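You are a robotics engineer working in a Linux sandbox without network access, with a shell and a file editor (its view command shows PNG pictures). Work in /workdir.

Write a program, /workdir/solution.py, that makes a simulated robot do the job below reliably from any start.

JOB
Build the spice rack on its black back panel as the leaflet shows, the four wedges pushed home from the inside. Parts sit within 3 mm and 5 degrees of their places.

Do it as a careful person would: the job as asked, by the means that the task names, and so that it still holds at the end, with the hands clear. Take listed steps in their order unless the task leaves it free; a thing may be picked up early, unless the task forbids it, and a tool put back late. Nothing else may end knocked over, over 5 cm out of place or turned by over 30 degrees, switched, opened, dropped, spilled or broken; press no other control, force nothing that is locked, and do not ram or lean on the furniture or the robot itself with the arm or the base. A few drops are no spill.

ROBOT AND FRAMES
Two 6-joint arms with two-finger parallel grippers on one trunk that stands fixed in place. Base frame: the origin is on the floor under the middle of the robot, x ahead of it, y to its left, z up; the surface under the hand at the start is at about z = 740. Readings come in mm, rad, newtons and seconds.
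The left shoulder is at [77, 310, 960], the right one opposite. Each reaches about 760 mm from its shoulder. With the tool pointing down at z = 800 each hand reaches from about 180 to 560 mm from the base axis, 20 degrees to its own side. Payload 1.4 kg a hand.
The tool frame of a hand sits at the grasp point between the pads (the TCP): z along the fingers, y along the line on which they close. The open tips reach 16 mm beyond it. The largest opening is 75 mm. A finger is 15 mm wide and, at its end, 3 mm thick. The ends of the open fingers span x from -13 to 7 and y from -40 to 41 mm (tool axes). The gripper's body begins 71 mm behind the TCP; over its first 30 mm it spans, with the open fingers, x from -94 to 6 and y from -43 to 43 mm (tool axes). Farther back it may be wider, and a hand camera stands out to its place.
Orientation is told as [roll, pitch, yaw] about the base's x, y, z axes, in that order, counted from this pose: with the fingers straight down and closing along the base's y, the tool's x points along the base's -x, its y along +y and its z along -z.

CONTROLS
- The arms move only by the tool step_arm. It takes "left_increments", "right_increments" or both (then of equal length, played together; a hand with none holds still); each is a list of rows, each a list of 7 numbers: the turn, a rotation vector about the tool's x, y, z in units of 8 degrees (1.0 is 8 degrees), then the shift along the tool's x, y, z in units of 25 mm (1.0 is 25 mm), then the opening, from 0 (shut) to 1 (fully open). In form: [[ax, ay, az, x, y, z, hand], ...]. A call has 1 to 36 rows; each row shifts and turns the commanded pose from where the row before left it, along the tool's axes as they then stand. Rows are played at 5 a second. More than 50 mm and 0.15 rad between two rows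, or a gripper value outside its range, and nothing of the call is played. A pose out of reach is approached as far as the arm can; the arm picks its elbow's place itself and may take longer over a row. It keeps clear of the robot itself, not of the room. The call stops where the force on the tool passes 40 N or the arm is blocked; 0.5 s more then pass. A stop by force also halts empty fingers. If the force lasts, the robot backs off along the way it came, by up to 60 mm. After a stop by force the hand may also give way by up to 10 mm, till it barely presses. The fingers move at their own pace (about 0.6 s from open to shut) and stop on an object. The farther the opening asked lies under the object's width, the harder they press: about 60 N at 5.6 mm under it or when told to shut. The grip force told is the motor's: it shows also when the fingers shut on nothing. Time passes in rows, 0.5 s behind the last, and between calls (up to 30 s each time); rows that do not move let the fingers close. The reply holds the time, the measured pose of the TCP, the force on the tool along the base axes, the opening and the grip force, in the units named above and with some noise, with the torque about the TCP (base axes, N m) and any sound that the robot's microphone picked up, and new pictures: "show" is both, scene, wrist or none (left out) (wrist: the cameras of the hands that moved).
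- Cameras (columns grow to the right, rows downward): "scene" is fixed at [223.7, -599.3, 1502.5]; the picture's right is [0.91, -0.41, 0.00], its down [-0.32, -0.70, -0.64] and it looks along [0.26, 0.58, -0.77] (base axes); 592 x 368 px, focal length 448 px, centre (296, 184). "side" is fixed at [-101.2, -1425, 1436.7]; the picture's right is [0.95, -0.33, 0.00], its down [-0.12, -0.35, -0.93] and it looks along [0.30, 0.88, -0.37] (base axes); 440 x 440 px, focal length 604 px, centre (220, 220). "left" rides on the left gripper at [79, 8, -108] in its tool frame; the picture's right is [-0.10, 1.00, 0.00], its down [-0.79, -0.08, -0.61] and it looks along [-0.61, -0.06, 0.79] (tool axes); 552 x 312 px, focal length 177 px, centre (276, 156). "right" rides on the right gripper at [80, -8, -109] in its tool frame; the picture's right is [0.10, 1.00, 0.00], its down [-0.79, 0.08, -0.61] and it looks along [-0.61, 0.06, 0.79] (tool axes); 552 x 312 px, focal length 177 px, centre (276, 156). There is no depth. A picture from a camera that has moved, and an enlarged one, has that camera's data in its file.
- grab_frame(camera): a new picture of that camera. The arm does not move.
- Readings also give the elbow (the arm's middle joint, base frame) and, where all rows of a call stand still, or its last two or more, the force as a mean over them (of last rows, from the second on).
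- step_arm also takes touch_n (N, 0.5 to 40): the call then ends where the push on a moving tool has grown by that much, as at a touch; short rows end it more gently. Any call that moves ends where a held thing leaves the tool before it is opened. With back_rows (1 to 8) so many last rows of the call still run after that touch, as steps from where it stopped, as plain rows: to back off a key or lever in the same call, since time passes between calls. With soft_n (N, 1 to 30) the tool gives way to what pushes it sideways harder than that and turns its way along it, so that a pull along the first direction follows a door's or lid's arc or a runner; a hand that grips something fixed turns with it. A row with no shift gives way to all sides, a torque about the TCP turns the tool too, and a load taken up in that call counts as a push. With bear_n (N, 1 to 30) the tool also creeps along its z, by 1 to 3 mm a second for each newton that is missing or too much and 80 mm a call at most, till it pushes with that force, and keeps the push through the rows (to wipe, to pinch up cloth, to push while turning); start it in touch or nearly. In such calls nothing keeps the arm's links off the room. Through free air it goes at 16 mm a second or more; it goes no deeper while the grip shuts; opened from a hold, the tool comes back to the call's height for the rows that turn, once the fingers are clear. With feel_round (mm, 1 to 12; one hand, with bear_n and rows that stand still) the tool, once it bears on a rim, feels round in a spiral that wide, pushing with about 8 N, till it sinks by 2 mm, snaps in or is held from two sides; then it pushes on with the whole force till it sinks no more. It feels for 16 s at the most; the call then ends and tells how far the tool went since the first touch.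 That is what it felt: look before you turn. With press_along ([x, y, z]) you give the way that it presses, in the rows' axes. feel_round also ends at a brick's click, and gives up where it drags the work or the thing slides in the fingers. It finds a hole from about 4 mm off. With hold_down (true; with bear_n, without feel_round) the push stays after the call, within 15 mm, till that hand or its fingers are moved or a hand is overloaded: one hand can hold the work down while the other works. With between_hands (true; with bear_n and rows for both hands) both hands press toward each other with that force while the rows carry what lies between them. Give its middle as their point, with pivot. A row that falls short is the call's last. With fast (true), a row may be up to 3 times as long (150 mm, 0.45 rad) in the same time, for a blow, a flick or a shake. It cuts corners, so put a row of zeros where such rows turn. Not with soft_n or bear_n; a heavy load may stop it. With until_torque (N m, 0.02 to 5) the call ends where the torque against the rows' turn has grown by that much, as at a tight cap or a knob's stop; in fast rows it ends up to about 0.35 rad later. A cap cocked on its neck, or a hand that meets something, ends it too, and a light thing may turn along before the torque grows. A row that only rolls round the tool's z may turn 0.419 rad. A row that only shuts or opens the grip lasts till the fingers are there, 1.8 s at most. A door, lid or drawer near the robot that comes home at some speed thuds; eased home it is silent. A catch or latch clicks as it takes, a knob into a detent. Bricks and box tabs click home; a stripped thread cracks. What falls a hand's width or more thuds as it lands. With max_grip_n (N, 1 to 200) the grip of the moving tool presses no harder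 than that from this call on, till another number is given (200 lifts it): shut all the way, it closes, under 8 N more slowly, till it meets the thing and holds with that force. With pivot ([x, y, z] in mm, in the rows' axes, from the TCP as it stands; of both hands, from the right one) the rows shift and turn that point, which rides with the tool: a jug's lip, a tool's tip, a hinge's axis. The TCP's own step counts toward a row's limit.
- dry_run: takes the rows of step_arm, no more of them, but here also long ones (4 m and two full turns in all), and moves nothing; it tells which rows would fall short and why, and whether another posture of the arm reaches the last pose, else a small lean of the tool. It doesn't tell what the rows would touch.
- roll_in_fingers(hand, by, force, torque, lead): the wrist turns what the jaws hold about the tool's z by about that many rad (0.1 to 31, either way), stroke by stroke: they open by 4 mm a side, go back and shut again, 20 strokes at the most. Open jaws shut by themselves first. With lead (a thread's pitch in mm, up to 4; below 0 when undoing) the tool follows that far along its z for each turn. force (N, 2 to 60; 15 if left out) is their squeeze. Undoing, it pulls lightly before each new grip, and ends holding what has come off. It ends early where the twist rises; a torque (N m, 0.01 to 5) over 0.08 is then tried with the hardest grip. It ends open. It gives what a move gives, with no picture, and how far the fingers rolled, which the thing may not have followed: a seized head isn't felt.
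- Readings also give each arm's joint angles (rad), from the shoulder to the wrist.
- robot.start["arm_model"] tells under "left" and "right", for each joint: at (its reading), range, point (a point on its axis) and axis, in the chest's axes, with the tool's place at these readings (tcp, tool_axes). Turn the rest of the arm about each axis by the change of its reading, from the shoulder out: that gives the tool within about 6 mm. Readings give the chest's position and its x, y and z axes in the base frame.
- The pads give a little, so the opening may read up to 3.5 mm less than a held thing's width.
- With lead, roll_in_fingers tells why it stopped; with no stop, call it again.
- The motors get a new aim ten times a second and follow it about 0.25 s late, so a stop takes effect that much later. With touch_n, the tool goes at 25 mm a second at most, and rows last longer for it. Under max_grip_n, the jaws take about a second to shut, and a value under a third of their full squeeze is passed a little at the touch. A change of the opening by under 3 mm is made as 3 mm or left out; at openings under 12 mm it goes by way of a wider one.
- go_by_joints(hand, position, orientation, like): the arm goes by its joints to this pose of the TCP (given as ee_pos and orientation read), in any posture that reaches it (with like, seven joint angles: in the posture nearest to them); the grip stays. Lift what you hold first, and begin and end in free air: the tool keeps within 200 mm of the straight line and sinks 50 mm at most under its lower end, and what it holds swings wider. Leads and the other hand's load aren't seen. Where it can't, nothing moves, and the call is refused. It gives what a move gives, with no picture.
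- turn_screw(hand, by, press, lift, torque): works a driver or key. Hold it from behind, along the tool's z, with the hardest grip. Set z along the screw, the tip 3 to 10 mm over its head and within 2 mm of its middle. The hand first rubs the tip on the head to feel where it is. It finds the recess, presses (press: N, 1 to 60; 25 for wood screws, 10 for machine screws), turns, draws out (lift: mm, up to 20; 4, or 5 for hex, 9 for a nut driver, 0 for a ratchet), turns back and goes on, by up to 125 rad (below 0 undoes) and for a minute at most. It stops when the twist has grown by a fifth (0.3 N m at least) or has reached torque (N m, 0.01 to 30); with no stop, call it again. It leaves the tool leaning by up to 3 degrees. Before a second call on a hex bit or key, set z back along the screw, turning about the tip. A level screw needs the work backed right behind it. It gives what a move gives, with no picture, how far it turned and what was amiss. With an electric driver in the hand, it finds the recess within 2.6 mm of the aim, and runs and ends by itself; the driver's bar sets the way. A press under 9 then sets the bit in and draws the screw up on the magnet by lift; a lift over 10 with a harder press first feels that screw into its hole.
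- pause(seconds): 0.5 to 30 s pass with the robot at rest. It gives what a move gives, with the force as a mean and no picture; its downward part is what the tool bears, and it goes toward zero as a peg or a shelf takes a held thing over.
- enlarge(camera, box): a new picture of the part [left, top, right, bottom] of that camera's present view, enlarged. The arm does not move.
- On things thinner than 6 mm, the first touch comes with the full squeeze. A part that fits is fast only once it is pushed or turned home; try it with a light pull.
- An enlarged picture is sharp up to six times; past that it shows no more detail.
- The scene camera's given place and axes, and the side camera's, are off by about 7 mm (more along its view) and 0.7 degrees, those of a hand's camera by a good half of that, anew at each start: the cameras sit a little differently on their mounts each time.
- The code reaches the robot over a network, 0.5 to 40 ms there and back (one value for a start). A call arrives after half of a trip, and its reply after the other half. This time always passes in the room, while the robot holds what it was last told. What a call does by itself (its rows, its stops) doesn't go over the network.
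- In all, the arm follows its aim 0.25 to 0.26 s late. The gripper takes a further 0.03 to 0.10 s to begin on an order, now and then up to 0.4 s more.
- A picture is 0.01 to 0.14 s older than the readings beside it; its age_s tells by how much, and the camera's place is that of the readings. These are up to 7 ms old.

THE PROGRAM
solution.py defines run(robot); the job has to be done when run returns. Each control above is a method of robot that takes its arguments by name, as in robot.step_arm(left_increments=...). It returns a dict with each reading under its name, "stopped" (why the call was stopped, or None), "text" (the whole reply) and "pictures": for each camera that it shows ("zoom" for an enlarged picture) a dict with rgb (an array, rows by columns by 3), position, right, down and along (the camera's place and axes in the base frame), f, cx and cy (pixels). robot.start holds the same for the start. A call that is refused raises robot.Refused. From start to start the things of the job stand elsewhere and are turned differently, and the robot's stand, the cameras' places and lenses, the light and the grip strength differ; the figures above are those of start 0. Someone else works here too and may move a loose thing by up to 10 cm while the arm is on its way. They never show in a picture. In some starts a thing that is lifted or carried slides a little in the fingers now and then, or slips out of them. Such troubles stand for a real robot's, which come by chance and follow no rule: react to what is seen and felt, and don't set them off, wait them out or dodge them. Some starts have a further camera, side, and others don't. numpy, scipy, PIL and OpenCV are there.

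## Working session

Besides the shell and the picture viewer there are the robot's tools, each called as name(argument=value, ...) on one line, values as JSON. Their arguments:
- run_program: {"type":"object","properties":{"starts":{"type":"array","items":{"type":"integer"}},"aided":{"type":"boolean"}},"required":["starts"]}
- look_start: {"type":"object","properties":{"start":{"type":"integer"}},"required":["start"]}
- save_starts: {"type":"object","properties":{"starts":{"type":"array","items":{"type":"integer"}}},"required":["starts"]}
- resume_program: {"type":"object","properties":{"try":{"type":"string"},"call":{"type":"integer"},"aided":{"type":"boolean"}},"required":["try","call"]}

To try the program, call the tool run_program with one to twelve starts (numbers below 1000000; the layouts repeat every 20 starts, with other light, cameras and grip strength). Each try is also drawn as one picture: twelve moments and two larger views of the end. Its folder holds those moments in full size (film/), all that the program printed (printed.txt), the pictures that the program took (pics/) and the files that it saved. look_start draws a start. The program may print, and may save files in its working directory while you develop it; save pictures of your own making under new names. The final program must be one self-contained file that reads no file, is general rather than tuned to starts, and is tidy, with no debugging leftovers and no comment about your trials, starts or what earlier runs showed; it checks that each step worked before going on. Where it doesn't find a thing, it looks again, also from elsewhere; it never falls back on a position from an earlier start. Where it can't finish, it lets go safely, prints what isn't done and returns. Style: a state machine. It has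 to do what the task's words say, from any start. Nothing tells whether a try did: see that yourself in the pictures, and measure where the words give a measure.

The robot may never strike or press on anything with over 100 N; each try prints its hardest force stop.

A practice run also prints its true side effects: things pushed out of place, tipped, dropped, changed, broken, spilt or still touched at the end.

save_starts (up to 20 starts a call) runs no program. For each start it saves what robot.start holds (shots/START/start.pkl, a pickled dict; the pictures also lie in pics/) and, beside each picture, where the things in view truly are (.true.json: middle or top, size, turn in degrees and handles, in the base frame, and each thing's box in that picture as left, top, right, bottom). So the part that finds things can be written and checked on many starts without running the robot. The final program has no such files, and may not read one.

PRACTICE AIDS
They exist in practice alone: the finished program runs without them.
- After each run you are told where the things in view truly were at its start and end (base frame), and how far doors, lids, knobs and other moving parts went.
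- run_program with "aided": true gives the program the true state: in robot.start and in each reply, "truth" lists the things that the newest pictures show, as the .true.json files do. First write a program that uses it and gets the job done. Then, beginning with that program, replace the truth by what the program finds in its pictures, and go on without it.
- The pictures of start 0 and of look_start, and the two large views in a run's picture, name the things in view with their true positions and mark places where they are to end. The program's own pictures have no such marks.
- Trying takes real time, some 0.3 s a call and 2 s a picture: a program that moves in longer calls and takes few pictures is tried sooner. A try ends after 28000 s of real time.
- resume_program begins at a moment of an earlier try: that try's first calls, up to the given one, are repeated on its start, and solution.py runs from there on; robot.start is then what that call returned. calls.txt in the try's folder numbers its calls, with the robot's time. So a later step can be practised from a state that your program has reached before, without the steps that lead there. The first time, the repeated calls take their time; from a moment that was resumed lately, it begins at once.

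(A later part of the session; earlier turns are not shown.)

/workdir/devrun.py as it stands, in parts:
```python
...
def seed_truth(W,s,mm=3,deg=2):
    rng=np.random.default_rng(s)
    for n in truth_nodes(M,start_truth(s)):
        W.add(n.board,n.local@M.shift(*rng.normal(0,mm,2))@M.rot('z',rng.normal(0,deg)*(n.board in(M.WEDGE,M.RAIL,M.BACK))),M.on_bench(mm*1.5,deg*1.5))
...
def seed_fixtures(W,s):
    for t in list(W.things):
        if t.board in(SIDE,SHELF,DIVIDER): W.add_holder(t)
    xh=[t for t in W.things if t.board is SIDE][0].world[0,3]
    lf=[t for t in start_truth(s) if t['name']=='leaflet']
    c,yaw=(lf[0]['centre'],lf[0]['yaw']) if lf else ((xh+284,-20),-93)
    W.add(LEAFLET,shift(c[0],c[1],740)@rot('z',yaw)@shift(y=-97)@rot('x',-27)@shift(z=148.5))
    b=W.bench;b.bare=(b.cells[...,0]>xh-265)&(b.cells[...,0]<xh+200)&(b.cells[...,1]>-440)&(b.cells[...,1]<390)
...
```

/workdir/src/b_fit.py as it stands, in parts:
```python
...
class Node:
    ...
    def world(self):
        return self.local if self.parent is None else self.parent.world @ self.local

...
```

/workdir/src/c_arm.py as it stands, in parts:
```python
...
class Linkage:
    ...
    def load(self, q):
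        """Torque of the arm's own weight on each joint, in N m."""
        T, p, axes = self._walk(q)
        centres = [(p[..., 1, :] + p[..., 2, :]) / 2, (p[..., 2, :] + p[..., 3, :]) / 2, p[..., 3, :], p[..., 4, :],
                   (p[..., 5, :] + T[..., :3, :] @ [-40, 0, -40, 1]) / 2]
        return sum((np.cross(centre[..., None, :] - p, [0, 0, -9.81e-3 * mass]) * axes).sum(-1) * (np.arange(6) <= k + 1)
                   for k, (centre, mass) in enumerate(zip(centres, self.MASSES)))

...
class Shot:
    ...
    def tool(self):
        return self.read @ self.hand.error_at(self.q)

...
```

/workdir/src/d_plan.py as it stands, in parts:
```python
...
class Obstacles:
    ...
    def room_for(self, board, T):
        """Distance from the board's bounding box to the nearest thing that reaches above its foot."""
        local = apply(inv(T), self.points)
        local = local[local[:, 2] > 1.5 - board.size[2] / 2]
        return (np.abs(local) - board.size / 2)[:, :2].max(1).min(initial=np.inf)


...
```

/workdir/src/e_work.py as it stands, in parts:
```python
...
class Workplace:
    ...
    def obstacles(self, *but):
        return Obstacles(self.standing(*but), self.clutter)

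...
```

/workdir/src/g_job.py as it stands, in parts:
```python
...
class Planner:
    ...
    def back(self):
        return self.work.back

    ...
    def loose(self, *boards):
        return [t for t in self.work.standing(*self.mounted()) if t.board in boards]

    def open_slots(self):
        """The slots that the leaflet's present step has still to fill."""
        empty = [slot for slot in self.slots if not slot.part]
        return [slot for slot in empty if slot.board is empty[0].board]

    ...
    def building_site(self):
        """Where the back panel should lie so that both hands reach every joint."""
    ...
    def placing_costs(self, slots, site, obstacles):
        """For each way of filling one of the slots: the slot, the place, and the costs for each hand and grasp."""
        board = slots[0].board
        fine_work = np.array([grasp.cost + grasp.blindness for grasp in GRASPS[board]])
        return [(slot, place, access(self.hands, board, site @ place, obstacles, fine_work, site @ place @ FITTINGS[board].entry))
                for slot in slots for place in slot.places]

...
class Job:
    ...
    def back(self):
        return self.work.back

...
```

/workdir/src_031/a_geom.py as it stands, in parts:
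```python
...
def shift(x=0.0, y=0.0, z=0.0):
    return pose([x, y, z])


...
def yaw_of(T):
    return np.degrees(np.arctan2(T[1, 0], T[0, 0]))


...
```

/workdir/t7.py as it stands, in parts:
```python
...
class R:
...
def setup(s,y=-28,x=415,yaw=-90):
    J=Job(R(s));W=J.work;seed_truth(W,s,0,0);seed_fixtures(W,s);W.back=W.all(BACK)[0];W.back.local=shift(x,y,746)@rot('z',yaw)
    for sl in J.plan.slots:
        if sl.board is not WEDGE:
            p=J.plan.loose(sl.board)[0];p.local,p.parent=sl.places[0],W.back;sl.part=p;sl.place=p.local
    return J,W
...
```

```bash
cd /workdir; sed -n 301,600p src/g_job.py; cat devrun.py whole.py mock.py
```

```text
    def prepare(self):
        """Finds how each camera sits on its hand, against another background if the fingers do not stand out."""
        for hand in self.hands:
            for heading in (-30, 30, 0):
                if self.work.find_mount(hand):
                    break
                self.work.travel(hand, shift(330, hand.side * 250, 960) @ rot("z", heading) @ DOWN)
        return self.survey

    def survey(self):
        self.surveys, self.errand = self.surveys + 1, None
        missing = Survey.go_round(self.work, self.surveys - 1).run()
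        if BACK in missing or missing and self.surveys == 1:
            raise Setback(f"a {NAMES[missing[0]]} cannot be found")
        return self.choose

    def choose(self):
        plan = self.plan
        self.errand = plan.pressing_errand()
        if self.errand:
            return self.take_hold_again
        if not plan.open_slots():
            return self.inspect
        if self.drawings < self.MOST_DRAWINGS:
            site = plan.building_site()
            self.errand = plan.clearing_errand(site)
            if self.errand:
                return self.pick_up
            self.errand = None if site is self.back.world else plan.drawing_errand(site)
            if self.errand:
                return self.draw_back_near
            self.drawings = self.MOST_DRAWINGS
        self.errand = plan.building_errand()
        return self.pick_up

    # -- moving parts about

    def draw_back_near(self):
        """Pinches the back panel between a slot and its edge and slides it to the building site."""
        back, site, hand, grasp = self.back, self.errand.target, self.errand.hand, self.errand.grasp
        self.drawings += 1
        self.work.close_on(hand, back, grasp)
        asked = back.world
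        for _ in range(7):
            distance, angle = gap(back.world, site)
            if distance < 8 and angle < 3:
                break
            T = self.plan.way_to(site)[int(np.ceil(12 * min(1, 45 / distance, 9 / (angle + 0.01))))]
            lead = to_vector(inv(back.world) @ asked)
            asked = T @ from_vector(np.r_[lead[:3].clip(-20, 20), lead[3:].clip(-0.1, 0.1)])
            hand.glide(asked @ grasp.tool, speed=50)
            back.local = levelled(hand.pose @ inv(grasp.tool), site[2, 3])
            self.belief.put(back, on_bench(5, 3))
            if back not in self.work.look([hand], [back]):
                break
        hand.glide(hand.pose)
        self.work.open_and_leave(hand)
        self.belief.widen(back, on_bench(2, 1.5))
        if back not in self.work.look([hand], [back], slips={back: on_bench(10, 6)}):
            raise Lost(back)
        return self.choose

    def pick_up(self):
        errand = self.errand
        self.work.take(errand.hand, errand.part, errand.grasp)
        self.work.carry(errand.hand, LIFT @ errand.part.world, speed=50)
        return self.line_up if errand.slot else self.put_down

    def put_down(self):
        self.plan.stopovers[self.errand.part] += 1
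        self.work.put_down(self.errand.hand, self.errand.target)
        return self.choose

    # -- working a part into its place

    def place(self):
        return self.back.world @ self.errand.target @ self.errand.trim

    def rack(self):
        return [self.back] + self.plan.mounted()

    def pose_for(self, stroke):
        return self.place() @ self.errand.fitting.pose(self.errand.mirror, stroke)

    def misses(self, stroke):
        errand = self.errand
        return errand.fitting.misses(errand.mirror, errand.fitting.pose(errand.mirror, stroke), inv(self.place()) @ errand.part.world)

    def look_at_joint(self, play):
        """Looks at the held part and the rack, and returns the stage that the part has got to."""
        errand = self.errand
        self.belief.widen(self.back, on_bench(1.5 * play, 0.6 * play))
        seen = self.work.look_at_held(errand.hand, self.rack(), errand.fitting.ends, play)
        if errand.part not in seen:
            raise Setback(f"a {NAMES[errand.part.board]} cannot be made out in the fingers")
        if len(seen) == 1:
            raise Lost(self.back)
        return errand.fitting.stage_at(errand.mirror, inv(self.place()) @ errand.part.world)

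    def easiest_mirror(self):
        """The way of tilting the part that leaves the arm most room; after a jam, the other way if there is room."""
        errand, obstacles = self.errand, self.work.obstacles()
        hand, fitting = errand.hand, errand.fitting

        def ease(mirror):
            tool = self.place() @ fitting.pose(mirror, fitting.stages[0].pushes[0]) @ inv(errand.part.local)
            room = min(hand.postures([tool])[1][0], 0.3) + min(obstacles.clearance(tool, hand.width), 3) / 10
            return room - 0.2 * (mirror is errand.mirror and errand.jams % 2 == 0)
        return max(fitting.mirrors, key=ease)

    def line_up(self):
        """Brings the part before its place, and the other hand to where it can watch."""
        errand = self.errand
        hand, fitting, entry = errand.hand, errand.fitting, self.place() @ errand.fitting.entry
        errand.mirror, errand.stage = self.easiest_mirror(), None
        self.work.bring(hand, entry)
        if not fitting.bed:
            poses = [self.pose_for(fitting.stages[0].aim), entry, self.place()]
            tools = np.array(poses) @ inv(errand.part.local)
            self.work.eyes = self.work.watch(hand, [*tools, tools[-1] @ HOVER], apply(poses[0], fitting.ends), entry[:3, 1])
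        self.look_at_joint(1.5)
        errand.stage = 0
        return self.feel_bed if fitting.bed else self.insert

    def feel_bed(self):
        """Sets the part's leading edge on the bed that it is to slide over, and notes the height that it shows there."""
        errand = self.errand
        self.work.touch_down(errand.hand, self.pose_for(errand.fitting.bed))
        self.look_at_joint(0.5)
        errand.trim = errand.trim @ shift(z=-self.misses(errand.fitting.bed)[0, 2])
        return self.insert

    def home_in(self, stage):
        """Runs the held part up to a pose, again and again, until it is felt and seen to end in line.
        The joints stick in small moves, but a run from the same way ends in the same place."""
        hand = self.errand.hand
        for attempt in range(10):
            self.work.carry(hand, *[self.pose_for(stage.run_up)] * 2, self.pose_for(stage.aim), speed=30)
            slack = np.array(stage.slack) * (1 + attempt / 8)
            if (np.abs(self.misses(stage.aim)) < slack).all():
                self.look_at_joint(0.2)
                if (np.abs(self.misses(stage.aim)) < 1.2 * slack).all():
                    break
            if hand.force[2] > 7:
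                break
            hand.allow_for_lag(0.7 if attempt < 3 else 0.4)

    def push(self, strokes):
        """Plays the strokes, and returns the stage that the part has got to."""
        errand, axes = self.errand, self.place()[:3, :3]
        for stroke in strokes:
            T = self.pose_for(stroke)
            push = (axes @ (stroke.force * errand.mirror), apply(T, errand.fitting.ends.mean(0) * errand.mirror))
            self.work.carry(errand.hand, T, T, speed=35, pushes=[push] * 2)
        return self.look_at_joint(0.7)

    def insert(self):
        """Takes the part through one stage of its way in."""
        errand, fitting = self.errand, self.errand.fitting
        stage = fitting.stages[errand.stage]
        if stage.aim:
            self.home_in(stage)
        reached = self.push(stage.pushes)
        if reached <= errand.stage:
            last = stage.pushes[-1]
            reached = self.push(swaying(last._replace(force=np.multiply(last.force, 1.5)), fitting.sway))
        jammed, errand.stage = reached <= errand.stage, reached
        if reached == len(fitting.stages):
            return self.release
        return self.back_off if jammed else self.insert

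    def draw_back_to(self, distance):
        """Draws the part straight back until it is felt and seen to be that far from home."""
        errand, way = self.errand, self.errand.fitting.way
        for _ in range(6):
            left = distance - (self.misses(Stroke((0, 0, 0))) @ way).min()
            if left < 3:
                return
            now = inv(self.place()) @ errand.part.world
            self.work.carry(errand.hand, *[self.place() @ shift(*-min(left, 25) * way) @ now] * 2, speed=40)
            self.look_at_joint(0.7)
            errand.hand.allow_for_lag(0.5)
        raise Setback(f"a {NAMES[errand.part.board]} does not come back out")

    def back_off(self):
        """After a jam: tries the stage again, the first one from afar. A part that is nearly home is let go."""
        errand, fitting = self.errand, self.errand.fitting
        errand.jams += 1
        if not fitting.stages[errand.stage].aim:
            return self.release if errand.jams >= 3 else self.insert
        if errand.jams >= self.MOST_JAMS:
            raise Setback(f"a {NAMES[errand.part.board]} does not go in")
        if errand.stage > 0:
            return self.insert
        self.draw_back_to(-fitting.entry[:3, 3] @ fitting.way)
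        return self.line_up

    def check_seats(self, slots, points):
        """Looks how the slots' parts sit. Those that are home count as exactly there."""
        for slot in slots:
            self.belief.put(slot.part, FITTINGS[slot.board].play())
        slips = {slot.part: FITTINGS[slot.board].play(3) for slot in slots}
        seen = self.work.look(self.work.eyes, self.rack(), self.work.close_ups(self.back, points), slips)
        for slot in slots:
            if slot.is_home():
                slot.part.local = slot.place
                self.belief.put(slot.part, SEATED)
        return seen

    def release(self):
        """Lets the part go and looks whether it sits in its place."""
        errand = self.errand
        hand, part, slot, way = errand.hand, errand.part, errand.slot, errand.fitting.way
        short = shift(*-way * max(0, (self.misses(Stroke((0, 0, 0))) @ way).mean()))
        self.work.carry(hand, self.place() @ short)
        slot.part, slot.place = part, errand.target
        self.work.let_go(hand, slot.place @ short, self.back, SEATED)
        self.belief.widen(self.back, on_bench(3, 1.5))
        if part not in self.check_seats([slot], apply(slot.place, errand.fitting.ends)):
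            raise Lost(part)
        return self.choose

    def take_hold_again(self):
        """Grips a mounted part that is not quite home."""
        errand = self.errand
        self.work.take(errand.hand, errand.part, errand.grasp)
        errand.slot.part, errand.mirror = None, errand.fitting.mirrors[0]
        errand.stage = min(self.look_at_joint(1.0), len(errand.fitting.stages) - 1)
        return self.insert if errand.stage else self.back_off

    # -- checking, recovering and ending

    def inspect(self):
        """Looks at the whole rack, with each hand from its own end."""
        work, slots = self.work, self.plan.slots
        self.inspections += 1
        for hand in self.hands:
            work.make_way_for(hand)
            end = SIDE_X * np.sign(hand.side * self.back.world[1, 0])
            points = np.array([(end, y, 80) for y in RAIL_Y])
            work.eyes = work.watch(work.other(hand), [work.other(hand).pose], apply(self.back.world, points), self.back.world[:3, 1])
            self.belief.widen(self.back, on_bench(2, 1))
            self.check_seats(slots, points)
        return None if all(slot.is_home() for slot in slots) or self.inspections >= 3 else self.choose

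    def recover(self):
        """Frees the hands, and then has the bench looked over."""
        for hand in self.hands:
            if hand.held and hand.is_holding():
                return self.set_aside
            if hand.held:
                part, hand.held = hand.held, None
                self.plan.forget(part)
            if hand.grasp:
                self.work.open_and_leave(hand)
        return self.survey

    def set_aside(self):
        """Takes the held part out of the rack and puts it down where it can be taken afresh."""
        errand, fitting = self.errand, self.errand.fitting
        if errand.stage is not None:
            errand.stage = None
            self.draw_back_to(-fitting.entry[:3, 3] @ fitting.way)
        self.work.make_way_for(errand.hand)
        self.errand = self.plan.riddance_errand(errand)
        if self.errand is None:
            self.errand, errand.jams = errand, 0
            return self.line_up if errand.slot else self.put_down
        self.put_down()
        return self.survey

    def finish(self):
        """Lets go of what is still held, on whatever is below it, clears the hands away and tells what is not done."""
        for hand in self.hands:
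            with contextlib.suppress(*self.troubles):
                if hand.held:
                    hand.lower_until_touch()
            with contextlib.suppress(*self.troubles):
                hand.held = None
                if hand.grasp:
                    self.work.open_and_leave(hand)
        for hand in self.hands * 2:
            with contextlib.suppress(*self.troubles):
                self.work.park(hand)
        undone = collections.Counter(NAMES[slot.board] for slot in self.plan.slots if not slot.is_home())
        print("Not done: " + ", ".join(f"{n} x {name}" for name, n in undone.items()) if undone else "The spice rack is built.")
import sys,os,re,pickle,json,time
sys.path.insert(0,'/workdir')
from dev import *
import dev
M=load('abcdefg')
def start_no(): return int(re.search(r'start(\d+)',os.getcwd()).group(1))
LIMIT=[2200,55];T0=time.time()
class Budget(BaseException): pass
class Counted:
    def __init__(s,robot,n=0): s._r=robot;s.n=n;s.start=robot.start;s.Refused=robot.Refused;s.last=robot.start
    def __getattr__(s,k):
        if k.startswith('__'): raise AttributeError(k)
        f=getattr(s._r,k)
        def g(**a):
            if s.n>LIMIT[0] or time.time()-T0>LIMIT[1]*60: print('END BUDGET');raise Budget()
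            r=f(**a);s.n+=1;s.last=r
            for line in r.get('text','').split('\n'):
                if re.search('reach|short|sound|thud|click|left the|slip|stopped',line): print(' TEXT c%d'%s.n,line[:200].replace('out of reach, approached as far as the arm can',''))
            return r
        return g
BOARDS={k:v for k,v in M.__dict__.items() if isinstance(v,M.Board)}
def pickler(f,robot):
    class P(pickle.Pickler):
        def persistent_id(s,o):
            if o is robot: return 'robot'
            if isinstance(o,M.Board): return next(k for k,v in BOARDS.items() if v is o)
    return P(f)
def restore(f,robot=None):
    class U(pickle.Unpickler):
        def persistent_load(s,k): return robot if k=='robot' else BOARDS[k]
    return U(f).load()
def fmt(T):
    from scipy.spatial.transform import Rotation
    return '(%.1f %.1f %.1f | %.1f %.1f %.1f)'%(*T[:3,3],*Rotation.from_matrix(T[:3,:3]).as_euler('xyz',degrees=True))
def name(t): return next((k for k,v in BOARDS.items() if v is t.board),'?').lower()
LOOKS=[0];QUIET=[False];NOTE=['']
def hook(robot):
    ab=M.Belief.absorb;st=M.Fit.step;un=M.Fit.undo;stu=M.Workplace.study;enl=M.Hand.enlarged;PICS=[];FITS=[];LAST=[None]
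    def step(s,views,*a,**k):
        s.views=views
        if s not in FITS: FITS.append(s)
        return st(s,views,*a,**k)
    def absorb(s,fit): LAST[0]=(fit,fit.drift().reshape(-1,6));ab(s,fit)
    def enlarged(h,box): p=enl(h,box);PICS.append(p);return p
    def study(W,shots,targets,close_ups=(),slips=None):
        if QUIET[0] is True: FITS.clear();return stu(W,shots,targets,close_ups,slips)
        import io
        PICS.clear();FITS.clear();LAST[0]=None;buf=io.BytesIO();pickler(buf,robot).dump((W,shots,targets,slips,[c() for c in close_ups]))
        seen=stu(W,shots,targets,close_ups,slips);LOOKS[0]+=1
        fit,d=LAST[0] or (FITS[-1],np.zeros((len(FITS[-1].nodes),6)))
        main=[t for t in (slips or targets[:1]) if t.board is not BACK or len(targets)==1][:1] or targets[:1];f=seen.get(main[0],0)
        big=' '.join('%s %.1f/%.1f'%(name(n) if n.board else 'f',np.linalg.norm(x[:3]),np.degrees(np.linalg.norm(x[3:]))) for n,x in zip(fit.nodes,d) if np.linalg.norm(x[:3])>2.5 or np.linalg.norm(x[3:])>.025)
        rival=' rival%+.0f'%(FITS[1].score-FITS[0].score) if len(FITS)>1 and len(FITS[1].targets)==len(FITS[0].targets) and FITS[1].score-FITS[0].score>8 else ''
        drop=' '.join('-'+name(t) for t in targets if t not in fit.targets or LAST[0] is None)
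        NOTE[0]=' L%d(%.2f%s%s%s)'%(LOOKS[0],f,rival,' '+big if big else '',' '+drop if drop else '')
        if not QUIET[0]: print(NOTE[0],end='')
        os.makedirs('L',exist_ok=True)
        if f<.7 or rival or big: pickle.dump((buf.getvalue(),list(PICS)),open(f'L/{LOOKS[0]}.pkl','wb'))
        ims=[draw(M,v,fit.things,fit.targets) for v in fit.views];grid(ims,2 if len(ims)>1 else 1,f'L/{LOOKS[0]}.jpg')
        return seen
    M.Belief.absorb=absorb;M.Fit.step=step;M.Workplace.study=study;M.Hand.enlarged=enlarged
def seed_truth(W,s,mm=3,deg=2):
    rng=np.random.default_rng(s)
    for n in truth_nodes(M,start_truth(s)):
        W.add(n.board,n.local@M.shift(*rng.normal(0,mm,2))@M.rot('z',rng.normal(0,deg)*(n.board in(M.WEDGE,M.RAIL,M.BACK))),M.on_bench(mm*1.5,deg*1.5))
globals().update({k:v for k,v in M.__dict__.items() if not k.startswith('__')})
def seed_fixtures(W,s):
    for t in list(W.things):
        if t.board in(SIDE,SHELF,DIVIDER): W.add_holder(t)
    xh=[t for t in W.things if t.board is SIDE][0].world[0,3]
    lf=[t for t in start_truth(s) if t['name']=='leaflet']
    c,yaw=(lf[0]['centre'],lf[0]['yaw']) if lf else ((xh+284,-20),-93)
    W.add(LEAFLET,shift(c[0],c[1],740)@rot('z',yaw)@shift(y=-97)@rot('x',-27)@shift(z=148.5))
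    b=W.bench;b.bare=(b.cells[...,0]>xh-265)&(b.cells[...,0]<xh+200)&(b.cells[...,1]>-440)&(b.cells[...,1]<390)
STATES=('survey','recover','choose','draw_back_near','pick_up','put_down','line_up','feel_bed','insert','back_off','release','take_hold_again','inspect','set_aside','finish')
def gname(e): 
    g=e.grasp;T=g.tool;return '%s %s u%.0f turn%.0f tilt%.0f'%(e.hand.name,name(e.part),(T@[1,0,16,1])[0],yaw_of(T@DOWN),-np.degrees(np.arcsin(T[2,0])))+(' slew%d'%g.slew if g.slew else '')
def trace(robot):
    def wrap_(n):
        f=getattr(Job,n)
        def g(self):
            t=time.time();c=robot.n
            if n!='choose': print(('\n ' if n not in('line_up','put_down','feel_bed') else ' ')+n+('%d'%self.errand.stage if n=='insert' else '')+f' c{c}',end='')
            QUIET[0]=n=='survey'
            try: r=f(self)
            finally:
                QUIET[0]=False
                if n=='survey': print(' %.0fs'%(time.time()-t),compare(self.work,start_no()) if self.surveys==1 else ' '.join('%s(%.0f %.0f %.0f|%.0f)'%(name(p),*p.world[:3,3],yaw_of(p.world)) for p in self.work.all(*KIT) if p.parent is None),end='')
            e=self.errand
            if n=='choose': print(f'\nchoose {time.time()-t:.0f}s',*((gname(e),'cost %.1f'%e.cost,'from (%.0f %.0f|%.0f)'%(*e.part.world[:2,3],yaw_of(e.part.world)),'SLOT' if e.slot else 'to','(%.0f %.0f|%.0f)'%(*e.target[:2,3],yaw_of(e.target))) if e else ()),end='')
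            if n=='line_up': print(' eyes',len(self.work.eyes),'mirror',e.mirror.min(),end='')
            if n=='feel_bed': print(' trim %.1f'%e.trim[2,3],end='')
            return r
        g.__name__=n;setattr(Job,n,g)
    for n in STATES: wrap_(n)
    pu=Job.push;ho=Job.home_in;car=Workplace.carry;la=Job.look_at_joint;td=Workplace.touch_down;ih=Slot.is_home;cs=Job.check_seats;CUR=[None];N=[0]
    def where(J):
        e=J.errand;m=e.mirror;p=apply(inv(J.place())@e.part.world,e.fitting.ends*m)-e.fitting.ends*m
        return '['+'|'.join('%.1f %.1f %.1f'%tuple(x*m) for x in p)+']'
    def push(J,strokes):
        print(' push',end='');CUR[0]=J
        try: r=pu(J,strokes)
        finally: CUR[0]=None
        print(where(J)+' Fz%.0f ->%d'%(J.errand.hand.force[2],r),end='');return r
    def home_in(J,stage):
        N[0]=0;QUIET[0]=2
        try: ho(J,stage)
        finally: QUIET[0]=False
        print(' home*%d'%N[0]+NOTE[0]+where(J)+' Fz%.0f'%J.errand.hand.force[2],end='')
    def carry(W,h,*a,**k):
        car(W,h,*a,**k);N[0]+=1
        if CUR[0]=='td': print(' td(%.1f %.0fN)'%(h.pose[2,3]-(a[-1]@inv(h.held.local))[2,3],h.force[2]),end='')
        elif CUR[0]: print(where(CUR[0]),end='')
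    def touch_down(W,*a):
        CUR[0]='td'
        try: td(W,*a)
        finally: CUR[0]=None
    def check_seats(J,slots,points):
        look=Workplace.look;offs=[]
        def lk(W,*a,**k):
            r=look(W,*a,**k);offs.extend('%.1f'%np.linalg.norm(FITTINGS[s.board].misses(1,s.place,s.part.local),axis=1).max()+('' if s.part in r else '?') for s in slots);return r
        Workplace.look=lk
        try: return cs(J,slots,points)
        finally: Workplace.look=look;print(' off',*offs,end='')
    Job.push=push;Job.home_in=home_in;Workplace.carry=carry;Workplace.touch_down=touch_down;Job.check_seats=check_seats
def compare(W,s):
    out=[]
    for t in truth_nodes(M,start_truth(s)):
        c=[x for x in W.things if x.board is t.board];x=min(c,key=lambda x:np.linalg.norm((x.world-t.world)[:3,3]),default=None)
        if x is None: out.append(name(t)+' NONE');continue
        a=wrap(yaw_of(x.world)-yaw_of(t.world));a=wrap(2*a)/2 if t.board in(RAIL,SHELF,DIVIDER) else a
        out.append('%s %.1f/%.1f'%(name(t)[:2],np.linalg.norm((x.world-t.world)[:3,3]),a))
    return ' '.join(out)
def whole(robot,tweak=None):
    out=sys.stdout;sys.stdout=log=open('log.txt','w',buffering=1);t=time.time()
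    try:
        robot=Counted(robot);hook(robot);trace(robot);J=Job(robot)
        if tweak: tweak(J)
        J.run();print('END c%d'%robot.n,len(J.plan.mounted()),'mounted; real %.0f min cpu %.0f s'%((time.time()-t)/60,time.process_time()))
    except Budget: pass
    finally:
        sys.stdout=out;log.close()
        L=open('log.txt').read();print('back_offs',L.count('back_off'),'again',L.count('take_hold_again'),'|',' | '.join(x[:90] for x in re.findall('(?:Setback|END|Not done).*',L))[-700:])
import sys;sys.path.insert(0,'/workdir')
from devrun import *
def run(robot): whole(robot)
"""Kinematic stand-in for catching Python errors; pictures are blank."""
from devrun import *
from lib0 import R2ori
class Mock:
    class Refused(Exception): pass
    def __init__(s,n):
        s.start=pickle.load(open(f'/workdir/shots/{n%20}/start.pkl','rb'));s.r=dict(s.start);s.L={};s.C={};s.mt={};s.t=0;s.widths=lambda h:0
        for h in('left','right'):
            s.L[h]=M.Linkage(s.start['arm_model'][h],M.shift(0,0,960));s.C[h]=s.L[h].tool.copy();s.mt[h]=M.inv(s.C[h])@camT(s.start['pictures'][h])
    def step_arm(s,show=None,left_increments=None,right_increments=None,**k):
        for h,rows in(('left',left_increments),('right',right_increments)):
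            if not rows: continue
            assert len(rows)<=36
            for r in rows:
                r=np.array(r);assert 0<=r[6]<=1 and np.linalg.norm(r[3:6])<=2 and np.linalg.norm(r[:3])*np.radians(8)<=.15,r
                s.C[h]=s.C[h]@M.from_vector(np.r_[r[3:6]*25,np.radians(r[:3]*8)])
            q,ok=s.L[h].solve(s.C[h][None])
            if not ok[0] or s.L[h].margin(q[0])<-.1: print('MOCK out of reach',h,fmt(s.C[h]),q)
            s.t+=.2*len(rows)+.5
            s.r.update({h+'_ee_pos':list(s.C[h][:3,3]),h+'_orientation':list(R2ori(s.C[h][:3,:3])),h+'_joint angles':list(np.insert(q[0],2,0)),h+'_width':max(r[6]*75,s.widths(h)),'text':'','stopped':None,'time_s':s.t})
        return dict(s.r)
    def pause(s,seconds): return dict(s.r)
    def grab_frame(s,camera):
        p=dict(s.start['pictures'][camera])
        if camera in s.C:
            T=s.C[camera]@s.mt[camera];p.update(position=T[:3,3],right=T[:3,0],down=T[:3,1],along=T[:3,2])
        return {'pictures':{camera:p}}
    def enlarge(s,camera,box): return {'pictures':{'zoom':s.grab_frame(camera)['pictures'][camera]}}
if __name__=='__main__':
    import io
    def study(W,shots,targets,close_ups=(),slips=None):
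        for s in shots: v=s.view();[v.box_round(c()) for c in close_ups]
        return {t:.9 for t in targets}
    M.Workplace.study=study;M.Workplace.find_mount=lambda W,h:True
    M.Workplace.touch_down=lambda W,h,T:W.carry(h,T)
    rf=M.Hand._reading_for;M.Hand._reading_for=lambda h,t,p=None:rf(h,t)
    def survey(J):
        W=J.work;J.surveys+=1
        if J.surveys==1: seed_truth(W,n,0,0);seed_fixtures(W,n);W.back=W.all(BACK)[0]
        return J.choose
    Job.survey=survey;wa=M.Workplace.watch;out=[]
    def watch(W,*a):
        r=wa(W,*a);out.append('' if len(r)==2 else 'NOWATCH');return r
    M.Workplace.watch=watch;ch=Job.choose
    def choose(J):
        r=ch(J);e=J.errand
        if e: out.append('%s%s%s%.0f'%(e.hand.name[0].upper(),name(e.part)[:2],'' if e.slot else '>(%d,%d,%d)'%(*e.target[:2,3],yaw_of(e.target)),e.cost)+('t%.0f'%-np.degrees(np.arcsin(e.grasp.tool[2,0])))+('s%d'%e.grasp.slew if e.grasp.slew else ''))
        return r
    Job.choose=choose
    for n in map(int,sys.argv[1:]):
        m=Mock(n);J=Job(m);J.MOST_SETBACKS=1;t=time.time();out.clear()
        m.widths=lambda h:(lambda g:g.width if g else 0)(J.hands[h=='right'].grasp)
        J.run();print(n,'%.0fs'%(time.time()-t),' '.join(filter(None,out)),flush=True)
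```

```bash
cd /workdir; cat src/f_survey.py; cat t7.py ed.py show.py; cat dev.py
```

```text
# ---------------------------------------------------------------- finding things

def ramp(x, low, high):
    return np.clip((x - low) / (high - low), 0, 1)


def tones(rgb):
    """Log brightness, redness and greenness."""
    red, green, blue = np.moveaxis(np.log(rgb + 15), -1, 0)
    return np.concatenate([colour(rgb), (green - (red + blue) / 2)[..., None]], -1)


def cues(light, red, green):
    """From 0 to 1, how much a colour is of each kind; its tones are given relative to the bench's."""
    warm, dark = ramp(red, 0.15, 0.4), ramp(light, -0.4, -0.7) * ramp(red, 0.5, 0.3)
    coloured = ramp(np.abs(green), 0.1, 0.2)
    return {"warm": warm, "dark": dark, "pale": warm * ramp(light, 0, 0.4) * ramp(red, 1.1, 0.85),
            "bench": ramp(np.abs(red), 0.3, 0.15) * ramp(light, -0.9, -0.6) * (1 - coloured),
            "thing": np.max([ramp(red, 0.35, 0.5), ramp(light, -0.7, -1.0), ramp(light, 0.5, 0.8), coloured], axis=0)}


class Sweep:
    """What several shots agree on, at any height over the bench. What the screens hide is left out."""

    PITCH = BenchMap.PITCH / 2
    CELLS = np.indices(2 * np.array(BenchMap.SHAPE)).transpose(1, 2, 0) * PITCH + BenchMap.CORNER

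    def __init__(self, shots, screens=()):
        self.views, self.cues = [shot.fixed_view() for shot in shots], []
        middle = self.points(0)[60:260:4, 100:500:4].reshape(-1, 3)
        for shot, view in zip(shots, self.views):
            rgb = np.vstack([v.colours_at(middle) for s, v in zip(shots, self.views) if s.hand is shot.hand])
            blue = rgb[:, 2] - rgb[:, 0]
            relative = tones(view.smooth) - np.median(tones(rgb[blue > np.median(blue)]), axis=0)
            self.cues.append(cues(*np.moveaxis(relative, 2, 0)))
        for view in self.views:
            view.hide([apply(t.world, t.board.corners()) for t in screens], 1.5)

    def points(self, height):
        return np.dstack([self.CELLS, np.full(self.CELLS.shape[:2], BENCH_Z + height)])

    def level(self, cue, height):
        """For each cell at this height, from 0 to 1, how surely every view that sees it shows the cue there."""
        sums, origin = np.array([0.3, 0.4]), [*BenchMap.CORNER, BENCH_Z + height, 1]
        for view, shown in zip(self.views, self.cues):
            camera = view.camera.world
            lens = np.array([[view.f, 0, view.centre[0]], [0, view.f, view.centre[1]], [0, 0, 1]])
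            warp = lens @ inv(camera)[:3] @ np.c_[[0, self.PITCH, 0, 0], [self.PITCH, 0, 0, 0], origin]
            votes = (np.dstack([1 - shown[cue], np.ones_like(shown[cue])]) * (1 - view.hidden[..., None])).astype(np.float32)
            votes = cv2.warpPerspective(votes, warp, self.CELLS.shape[1::-1], flags=cv2.INTER_LINEAR | cv2.WARP_INVERSE_MAP)
            squares = ((self.CELLS[:, :1, 0] - camera[0, 3]) ** 2 + (self.CELLS[:1, :, 1] - camera[1, 3]) ** 2
                       + (origin[2] - camera[2, 3]) ** 2) / 450 ** 2
            sums = sums + votes / (1 + squares * squares * squares)[..., None]
        return np.exp(-2.5 * sums[..., 0] / sums[..., 1]).astype(np.float32)

    def section(self, board, T, height):
        """A template of the board's cross-section at a height, set against a ring round it."""
        half = int(max(board.size) / 2 / self.PITCH) + 14
        offsets = (np.indices((2 * half + 1,) * 2).reshape(2, -1).T - half) * self.PITCH
        local = apply(inv(T @ board.plane), np.c_[offsets, np.full(len(offsets), BENCH_Z + height)])
        inside = (np.abs(local) <= board.half).all(1)
        inside[inside] = board.contains(local[inside, :2])
        away = cv2.distanceTransform((~inside).reshape(2 * half + 1, -1).astype(np.uint8), cv2.DIST_L2, 3) * self.PITCH
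        inside, ring = away == 0, (away > 2.5) & (away < 8 + min(board.size[:2]) / 15)
        return (inside / inside.sum() - ring / ring.sum()).astype(np.float32)

    def bare(self):
        """The largest patch of bench that nothing stands on."""
        bare = cv2.morphologyEx((self.level("bench", 0) > 0.45).astype(np.uint8), cv2.MORPH_OPEN, np.ones((5, 5), np.uint8))
        patches = cv2.connectedComponents(bare, connectivity=4)[1]
        return patches == 1 + np.bincount(patches.ravel(), minlength=2)[1:].argmax()

    def behind_front_edge(self):
        return self.CELLS[..., 0] > self.CELLS[(self.bare().sum(1) > 60).argmax(), 0, 0] + 12

    def candidates(self, board, sign, most):
        """The poses where the board shows its sign best, the best first."""
        levels = np.array([self.level(sign.cue, height) for height in sign.heights]) * self.behind_front_edge()
        best, best_yaw = np.full(levels[0].shape, -1.0), np.zeros(levels[0].shape)
        for yaw in sign.yaws:
            score = np.mean([cv2.filter2D(level, -1, self.section(board, rot("z", yaw) @ sign.rest, height))
                             for level, height in zip(levels, sign.heights)], axis=0)
            best, best_yaw = np.maximum(best, score), np.where(score > best, yaw, best_yaw)
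        for _ in range(most):
            cell = np.unravel_index(best.argmax(), best.shape)
            if best[cell] < 0.12:
                break
            yield shift(*self.CELLS[cell]) @ rot("z", best_yaw[cell]) @ sign.rest
            offsets = (self.CELLS - self.CELLS[cell]) @ rot("z", best_yaw[cell])[:2, :2]
            best[(np.abs(offsets) < board.size[:2] * [0.8, 0.5] + 10).all(2)] = -1


def resting(board, foot=0.0):
    return shift(z=BENCH_Z + foot + board.size[2] / 2)


Sign = collections.namedtuple("Sign", "rest cue heights yaws")

# How each thing rests, the cue that shows it, the heights over the bench where it does, and the headings to try.
SIGNS = {
    BACK: Sign(resting(BACK), "dark", [11.5], range(0, 180, 4)),
    RAIL: Sign(resting(RAIL), "warm", [8], range(0, 180, 3)),
    SHELF: Sign(resting(SHELF, 6), "pale", [65.5], range(0, 180, 3)),
    SIDE: Sign(resting(SIDE, 6), "pale", [77, 103.5], range(0, 360, 3)),
    DIVIDER: Sign(resting(DIVIDER, 6), "pale", [65.5], range(0, 180, 4)),
    LEAFLET: Sign(shift(z=BENCH_Z + 1) @ rot("x", -27) @ shift(0, 10, 148.5), "warm", [6, 30], range(-130, -49)),
    WEDGE: Sign(resting(WEDGE), "warm", [5], range(0, 180, 10)),
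}
KIT = {BACK: 1, SIDE: 2, SHELF: 2, DIVIDER: 1, RAIL: 2, WEDGE: 4}


def overlap(board, T, thing):
    """Whether a board at this pose would pass through the thing."""
    local = apply(inv(thing.world @ thing.board.plane) @ T, board.skin)
    local = local[(np.abs(local) < thing.board.half + [0, 0, 1]).all(1)]
    return thing.board.contains(local[:, :2]).sum() > len(board.skin) / 10


class Survey:
    """Looks over the bench with both hands' cameras, finds the parts, and learns how the arms' readings err."""

    # Where the tool goes, for the left hand: x, y, z, heading and tilt.
    STATIONS = ((340, 70, 960, -20, -5), (400, 230, 950, -75, 0), (470, 330, 930, -25, 15),
                (330, 300, 950, 20, -5), (440, 70, 940, 45, 10), (270, 110, 950, 60, -15))

    def __init__(self, work, shots):
        self.work, self.belief, self.shots = work, work.belief, shots
        for part in work.all(*KIT):
            self.belief.forget(part)
        self.before = Belief().become(self.belief)

    @classmethod
    def go_round(cls, work, turn):
        """Takes the shots; each turn from slightly other places."""
        shots, aside = [], shift(0, 35 * np.sin(2.4 * turn)) @ rot("z", 15 * np.sin(1.7 * turn))
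        for hand in work.hands:
            work.make_way_for(hand)
            hand.opening = hand.FULL_OPENING
            for x, y, z, heading, tilt in cls.STATIONS:
                poses = [shift(x, y * hand.side, z) @ aside @ rot("z", heading * hand.side) @ rot("y", -tilt - more) @ DOWN
                         for more in range(0, 20, 3)]
                with contextlib.suppress(OutOfReach):
                    work.travel(hand, poses[(hand.postures(poses)[1] > 0.1).argmax()])
                    shots.append(hand.shoot())
        return cls(work, shots)

    def calibrate(self, mm, degrees):
        """Fits the arms' errors and the parts' places to all shots, beginning with the doubts from before them."""
        self.belief.become(self.before)
        parts = self.work.all(*KIT)
        for part in parts:
            self.belief.put(part, on_bench(mm, degrees) if part.parent is None else SEATED)
        for shot in self.shots:
            self.work.study([shot], parts)
        for hand in self.work.hands:
            hand.update_pose()

    def confirm(self, board, poses, cov, *but):
        """Fits the board from each of the poses to the shots that show it; returns the best agreement and pose."""
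        others, results = self.work.standing(*but), []
        for T in poses:
            thing, belief = Node(T, None, board), Belief()
            belief.put(thing, cov)
            views = [shot.fixed_view() for shot in self.shots]
            views = sorted(views, key=lambda v: -len(edge_points(v, thing, others + [thing], 4)[0]))[:6]
            fit = Fit(belief, [thing], others, views)
            fit.step(views, 5, 12, 40).loosen(6).step(views, 4, 5)
            results.append((fit.score, fit.found[thing] * (fit.count[thing] >= 15), thing.local))
        return max(results, key=lambda result: result[0])[1:]

    def is_there(self, part):
        """Whether the part, or one that is mounted on it, shows where it is thought to be."""
        return any(self.confirm(t.board, [t.world], spread(1.5, 1), t)[0] > 0.4 for t in self.work.things if part in t.chain())

    def find_back(self):
        work = self.work
        for T in Sweep(self.shots).candidates(BACK, SIGNS[BACK], 1):
            work.back = back = work.back or work.add(BACK, T)
            back.local = min(T, T @ rot("z", 180), key=lambda S: gap(S, back.local)[1])
            self.calibrate(12, 4)
            if not any(t.parent is back for t in work.things):
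                back.local = self.confirm(BACK, [back.local, back.local @ rot("z", 180)], on_bench(2, 1), back)[1]

    def search(self, board):
        """Adds the parts of this kind that are not known yet."""
        work, in_holder = self.work, board in (SIDE, SHELF, DIVIDER)
        if len(work.all(board)) == KIT[board]:
            return
        screens = [t for t in work.things if t.board is not BACK] if board is WEDGE else []
        for T in Sweep(self.shots, screens).candidates(board, SIGNS[board], KIT[board] + 5):
            if len(work.all(board)) < KIT[board] and not any(overlap(board, T, thing) for thing in work.things):
                flips = (0, 180) if board in (SIDE, WEDGE) else (0,)
                agreement, T = self.confirm(board, [T @ rot("z", a) for a in flips], on_bench(4, 1 + 300 / board.size[0]))
                if agreement > (0.25 if in_holder else 0.55):
                    part = work.add(board, T, on_bench(3, 3))
                    if in_holder and all(gap(T, plate.world)[0] > 60 or abs(apply(inv(plate.world), T[:3, 3])[1]) > 20
                                         for plate in work.all(PLATE)):
                        work.add_holder(part)

    def map_bench(self):
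        """Notes where the bench is bare, and piles up points where other people's things stand."""
        bench, things = self.work.bench, self.work.things
        sweep, own = Sweep(self.shots, things), bench.under_any(things, 16)
        bench.bare |= sweep.bare()[::2, ::2] | bench.under_any(things, 8)
        solid, clutter = ~own & sweep.behind_front_edge()[::2, ::2], []
        for height in range(5, 200, 12):
            solid &= (sweep.level("thing", height) > 0.45)[::2, ::2]
            rim = solid & (cv2.erode(solid.astype(np.uint8), np.ones((3, 3), np.uint8)) == 0)
            clutter.append(sweep.points(height)[::2, ::2][rim])
        self.work.clutter = np.vstack(clutter)

    def run(self):
        """Looks for the parts that are not known. Returns the kinds that are still missing."""
        work = self.work
        if work.back is None or not self.is_there(work.back):
            self.find_back()
        else:
            self.calibrate(3, 1.5)
        if work.back is None or not self.is_there(work.back):
            return [BACK]
        for board in (RAIL, SHELF, SIDE, DIVIDER):
            self.search(board)
        self.calibrate(5, 2)
        if not work.all(LEAFLET):
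            for T in Sweep(self.shots, work.things).candidates(LEAFLET, SIGNS[LEAFLET], 1):
                work.add(LEAFLET, T)
        self.search(WEDGE)
        self.map_bench()
        return [board for board, number in KIT.items() if len(work.all(board)) < number]
from devrun import *
class R:
    Refused=Exception
    def __init__(s,n): s.start=pickle.load(open(f'/workdir/shots/{n%20}/start.pkl','rb'))
def setup(s,y=-28,x=415,yaw=-90):
    J=Job(R(s));W=J.work;seed_truth(W,s,0,0);seed_fixtures(W,s);W.back=W.all(BACK)[0];W.back.local=shift(x,y,746)@rot('z',yaw)
    for sl in J.plan.slots:
        if sl.board is not WEDGE:
            p=J.plan.loose(sl.board)[0];p.local,p.parent=sl.places[0],W.back;sl.part=p;sl.place=p.local
    return J,W
if __name__=='__main__':
  for s,y in((11,-80),(18,-80),(1,-80),(0,-28),(0,30)):
    J,W=setup(s,y)
    print(s,'slots',[(np.round((W.back.world@pl)[:2,3]).tolist(),np.round(c.min(1),1).tolist()) for sl,pl,c in J.plan.placing_costs(J.plan.open_slots(),W.back.world,W.obstacles())])
    print('  take',[(np.round(p.world[:2,3]).tolist(),np.round(J.plan.taking_costs(p,W.obstacles(p)).min(1),1).tolist()) for p in J.plan.loose(WEDGE)],'leaflet',fmt(W.all(LEAFLET)[0].world))
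def sub(f,a,b,n=1):
    f='/workdir/src/'+[x for x in __import__('os').listdir('/workdir/src') if x.startswith(f+'_')][0] if len(f)==1 else f
    s=open(f).read();assert s.count(a)==n,(f,a,s.count(a));open(f,'w').write(s.replace(a,b))
def between(f,a,b,new):
    """replace from the start of a up to (not including) b"""
    f='/workdir/src/'+[x for x in __import__('os').listdir('/workdir/src') if x.startswith(f+'_')][0] if len(f)==1 else f
    s=open(f).read();assert s.count(a)==1,(f,a,s.count(a));i=s.index(a);j=s.index(b,i+1) if b else len(s);open(f,'w').write(s[:i]+new+s[j:])
from dev import *
d=glob.glob(f'/workdir/runs/{sys.argv[1]}*')[0];ims=[];raw='-r' in sys.argv;k=2 if '-2' in sys.argv else 1
for n in [a for a in sys.argv[2:] if a[0]!='-']:
    im=np.array(Image.open(f'{d}/L/{n}.jpg'));t=[im[y:y+312,x:x+552][::-1,::-1].copy() for y in range(0,im.shape[0],312) for x in range(0,im.shape[1],552)]
    t=[cv2.resize(x,None,fx=k,fy=k,interpolation=cv2.INTER_CUBIC) for x in t if x.any()];cv2.putText(t[0],n,(3,14),0,.5,(255,255,0),1);ims+=t
grid(ims,3 if k==1 else 2)
import numpy as np,cv2,pickle,json,glob,os,sys,time
from PIL import Image
def draw(M,view,things,targets=None,scale=1,gamma=.8,spacing=3,label=None):
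    im=(255*(view.rgb/255.)**gamma).astype('u1')
    if True:
        im=im.copy();im[cv2.morphologyEx(view.hidden,cv2.MORPH_GRADIENT,np.ones((2,2),'u1'))>0]=(0,160,0)
    im=cv2.resize(im,None,fx=scale,fy=scale,interpolation=cv2.INTER_CUBIC)
    for t in (targets or things):
        pts,px,n,m,e=M.edge_points(view,t,things,spacing*2)
        for p in (px+.5)*scale-.5:
            cv2.circle(im,(int(p[0]*16),int(p[1]*16)),12 if scale>1 else 8,(255,0,0),-1,cv2.LINE_AA,4)
    if label: cv2.putText(im,label,(3,12),0,.42,(255,255,0),1,cv2.LINE_AA)
    return im
def grid(ims,cols,out='/workdir/v/z.png'):
    h=max(i.shape[0] for i in ims);w=max(i.shape[1] for i in ims)
    W=np.zeros((h*((len(ims)+cols-1)//cols),w*cols,3),'u1')
    for j,i in enumerate(ims): W[(j//cols)*h:(j//cols)*h+i.shape[0],(j%cols)*w:(j%cols)*w+i.shape[1]]=i
    Image.fromarray(W).save(out,quality=90)
def load(parts):
    import types
    M=types.ModuleType('M');sys.modules['M']=M
    for p in parts:
        f=glob.glob(f'/workdir/src/{p}_*.py')[0]
        exec(compile(open(f).read(),f,'exec'),M.__dict__)
    return M
def camT(p):
    from scipy.spatial.transform import Rotation
    T=np.eye(4);T[:3,:3]=Rotation.from_matrix(np.c_[p['right'],p['down'],p['along']]).as_matrix();T[:3,3]=p['position'];return T
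def truth_nodes(M,truth):
    B={'spice rack back':M.BACK,'birch side panel':M.SIDE,'white shelf strip':M.SHELF,'oak guard rail':M.RAIL,'walnut wedge':M.WEDGE,'black divider':M.DIVIDER}
    out=[]
    for t in truth:
        if t['name'] in B:
            c=np.array(t['centre'],float)
            if t['name']=='oak guard rail' and c[2]<750:c[2]=744.5
            n=M.Node(M.shift(*c)@M.rot('z',t['yaw']),None,B[t['name']]);n.name=t['name'];out.append(n)
    return out
def start_truth(s):
    th={}
    for f in sorted(glob.glob(f'/workdir/shots/{s%20}/pics/*.true.json')):
        for t in json.load(open(f))['things']: th[(t['name'],tuple(t['centre']))]=t
    return list(th.values())
np.set_printoptions(precision=2,suppress=True,linewidth=200)
```

```bash
cd /workdir; cat > t8.py <<'E'
from t7 import *
for s in range(20):
    J=Job(R(s));W=J.work;seed_truth(W,s,0,0);seed_fixtures(W,s);W.back=W.all(BACK)[0]
    S=J.plan.building_site()
    fixed=W.obstacles(W.back,*J.plan.loose(RAIL,WEDGE))
    print(s,'back',np.round(W.back.world[:2,3]),round(yaw_of(W.back.world)),'site',np.round(S[:2,3]),'room',[ (x,[int(min(99,fixed.room_for(BACK,shift(x,y,746)@rot('z',90)))) for y in (-80,-60,-40,-20,0,20,40)]) for x in (415,390)],'holders',[tuple(np.round(p.world[:2,3]).astype(int).tolist()) for p in W.all(SIDE,SHELF,DIVIDER)])
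E
python3 t8.py
```

```text
0 back [499. -40.] -95 site [415. -28.] room [(415, [-17, 2, 22, 23, 3, -17, -37]), (390, [-17, 2, 22, 23, 3, -17, -37])] holders [(500, 210), (500, -215), (500, 155), (500, -270), (500, 265)]
1 back [518. -74.] -112 site [415. -80.] room [(415, [32, 13, -7, -27, -46, -67, -87]), (390, [32, 13, -6, -26, -46, -64, -71])] holders [(500, 160), (500, -265), (500, 105), (500, -320), (500, 215)]
2 back [530. -10.] 93 site [415. -28.] room [(415, [-17, 2, 22, 23, 3, -17, -37]), (390, [-17, 2, 22, 23, 3, -17, -37])] holders [(500, 210), (500, -215), (500, 155), (500, -270), (500, 265)]
3 back [462. -14.] -91 site [415. -28.] room [(415, [-17, 2, 22, 23, 3, -17, -37]), (390, [-17, 2, 22, 23, 3, -17, -37])] holders [(450, 210), (450, -215), (450, 155), (450, -270), (450, 265)]
4 back [526. -18.] -86 site [415. -28.] room [(415, [-17, 2, 22, 23, 3, -17, -37]), (390, [-17, 2, 22, 23, 3, -17, -37])] holders [(500, 210), (500, -215), (500, 155), (500, -270), (500, 265)]
5 back [491. -22.] 96 site [415. -28.] room [(415, [-17, 2, 22, 23, 3, -17, -37]), (390, [-17, 2, 22, 23, 3, -17, -37])] holders [(500, 210), (500, -215), (500, 155), (500, -270), (500, 265)]
6 back [454. -25.] -99 site [415. -28.] room [(415, [-17, 2, 22, 23, 3, -17, -37]), (390, [-17, 2, 22, 23, 3, -17, -37])] holders [(450, 210), (450, -215), (450, 155), (450, -270), (450, 265)]
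7 back [528. -33.] -101 site [415. -28.] room [(415, [-17, 2, 22, 23, 3, -17, -37]), (390, [-17, 2, 22, 23, 3, -17, -37])] holders [(500, 210), (500, -215), (500, 155), (500, -270), (500, 265)]
8 back [519. -20.] -87 site [415. -28.] room [(415, [-17, 2, 22, 23, 3, -17, -37]), (390, [-17, 2, 22, 23, 3, -17, -37])] holders [(500, 210), (500, -215), (500, 155), (500, -270), (500, 265)]
9 back [524. -26.] -91 site [415. -28.] room [(415, [-17, 2, 22, 23, 3, -17, -37]), (390, [-17, 2, 22, 23, 3, -17, -37])] holders [(500, 210), (500, -215), (500, 155), (500, -270), (500, 265)]
10 back [382. -19.] -89 site [382. -19.] room [(415, [-17, 2, 14, 15, 3, -17, -37]), (390, [-17, 2, 22, 23, 3, -17, -37])] holders [(400, 210), (400, -215), (400, 155), (400, -270), (400, 265)]
11 back [539. -89.] -88 site [415. -80.] room [(415, [32, 13, -7, -27, -46, -67, -87]), (390, [32, 13, -6, -26, -46, -64, -71])] holders [(500, 160), (500, -265), (500, 105), (500, -320), (500, 215)]
12 back [505. -33.] -80 site [415. -28.] room [(415, [-17, 2, 22, 23, 3, -17, -37]), (390, [-17, 2, 22, 23, 3, -17, -37])] holders [(500, 210), (500, -215), (500, 155), (500, -270), (500, 265)]
13 back [542. -24.] -93 site [415. -28.] room [(415, [-17, 2, 22, 23, 3, -17, -37]), (390, [-17, 2, 22, 23, 3, -17, -37])] holders [(500, 210), (500, -215), (500, 155), (500, -270), (500, 265)]
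14 back [479. -37.] -94 site [415. -28.] room [(415, [-17, 2, 22, 23, 3, -17, -37]), (390, [-17, 2, 22, 23, 3, -17, -37])] holders [(450, 210), (450, -215), (450, 155), (450, -270), (450, 265)]
15 back [510. -17.] -105 site [415. -28.] room [(415, [-17, 2, 22, 23, 3, -17, -37]), (390, [-17, 2, 22, 23, 3, -17, -37])] holders [(500, 210), (500, -215), (500, 155), (500, -270), (500, 265)]
16 back [543. -26.] -93 site [415. -28.] room [(415, [-17, 2, 22, 23, 3, -17, -37]), (390, [-17, 2, 22, 23, 3, -17, -37])] holders [(500, 210), (500, -215), (500, 155), (500, -270), (500, 265)]
17 back [489. -35.] -88 site [415. -28.] room [(415, [-17, 2, 22, 23, 3, -17, -37]), (390, [-17, 2, 22, 23, 3, -17, -37])] holders [(450, 210), (450, -215), (450, 155), (450, -270), (450, 265)]
18 back [509. -72.] -91 site [415. -80.] room [(415, [32, 13, -7, -27, -46, -67, -87]), (390, [32, 13, -6, -26, -46, -64, -71])] holders [(500, 160), (500, -265), (500, 105), (500, -320), (500, 215)]
19 back [486. -11.] -91 site [415. -28.] room [(415, [-17, 2, 22, 23, 3, -17, -37]), (390, [-17, 2, 22, 23, 3, -17, -37])] holders [(500, 210), (500, -215), (500, 155), (500, -270), (500, 265)]
```

```bash
cd /workdir; cat > t8.py <<'E'
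from t7 import *
for s,y,x in((11,-80,415),(11,-76,400),(11,-76,390),(11,-76,380),(11,-76,370),(0,-28,415),(0,-28,400),(0,-28,385),(0,-28,437)):
    J,W=setup(s,y,x)
    print(s,x,'slots',[(np.round((W.back.world@pl)[:2,3]).tolist(),np.round(c.min(1),1).tolist(), int(-np.degrees(np.arcsin(GRASPS[WEDGE][c.min(0).argmin()].tool[2,0])))) for sl,pl,c in J.plan.placing_costs(J.plan.open_slots(),W.back.world,W.obstacles())])
E
python3 t8.py; python3 -c "
import pickle,numpy as np
s=pickle.load(open('/workdir/shots/0/start.pkl','rb'));print(s['arm_model']['left']['range'])"
```

```text
11 415 slots [([383.0, -181.0], [inf, 0.9], 8), ([473.0, -181.0], [inf, 1.0], 8), ([383.0, 21.0], [1.0, inf], 8), ([473.0, 21.0], [inf, inf], -19)]
11 400 slots [([368.0, -177.0], [inf, 0.9], 8), ([458.0, -177.0], [inf, 1.0], 8), ([368.0, 25.0], [0.9, inf], 8), ([458.0, 25.0], [2.6, inf], 16)]
11 390 slots [([358.0, -177.0], [inf, 0.8], 8), ([448.0, -177.0], [inf, 0.9], 8), ([358.0, 25.0], [0.9, inf], 8), ([448.0, 25.0], [2.4, inf], 16)]
11 380 slots [([348.0, -177.0], [inf, 0.8], 8), ([438.0, -177.0], [inf, 0.9], 8), ([348.0, 25.0], [0.9, inf], 8), ([438.0, 25.0], [2.4, inf], 16)]
11 370 slots [([338.0, -177.0], [inf, 0.8], 8), ([428.0, -177.0], [inf, 0.9], 8), ([338.0, 25.0], [0.9, inf], 8), ([428.0, 25.0], [1.5, inf], 8)]
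0 415 slots [([383.0, -129.0], [inf, 0.9], 8), ([473.0, -129.0], [inf, 1.1], 8), ([383.0, 73.0], [0.9, inf], 8), ([473.0, 73.0], [2.1, inf], 8)]
0 400 slots [([368.0, -129.0], [inf, 0.9], 8), ([458.0, -129.0], [inf, 1.0], 8), ([368.0, 73.0], [0.9, inf], 8), ([458.0, 73.0], [1.3, inf], 8)]
0 385 slots [([353.0, -129.0], [inf, 0.9], 8), ([443.0, -129.0], [inf, 1.0], 8), ([353.0, 73.0], [0.9, inf], 8), ([443.0, 73.0], [1.1, inf], 8)]
0 437 slots [([405.0, -129.0], [inf, 0.9], 8), ([495.0, -129.0], [inf, 1.4], 8), ([405.0, 73.0], [0.9, inf], 8), ([495.0, 73.0], [3.0, inf], 16)]
[[-2.58309, 3.01942], [-1.53589, 2.05949], [0.0, 0.0], [0.03491, 3.05433], [-1.53589, 1.53589], [0.03491, 3.10669], [-2.05949, 2.05949]]
```

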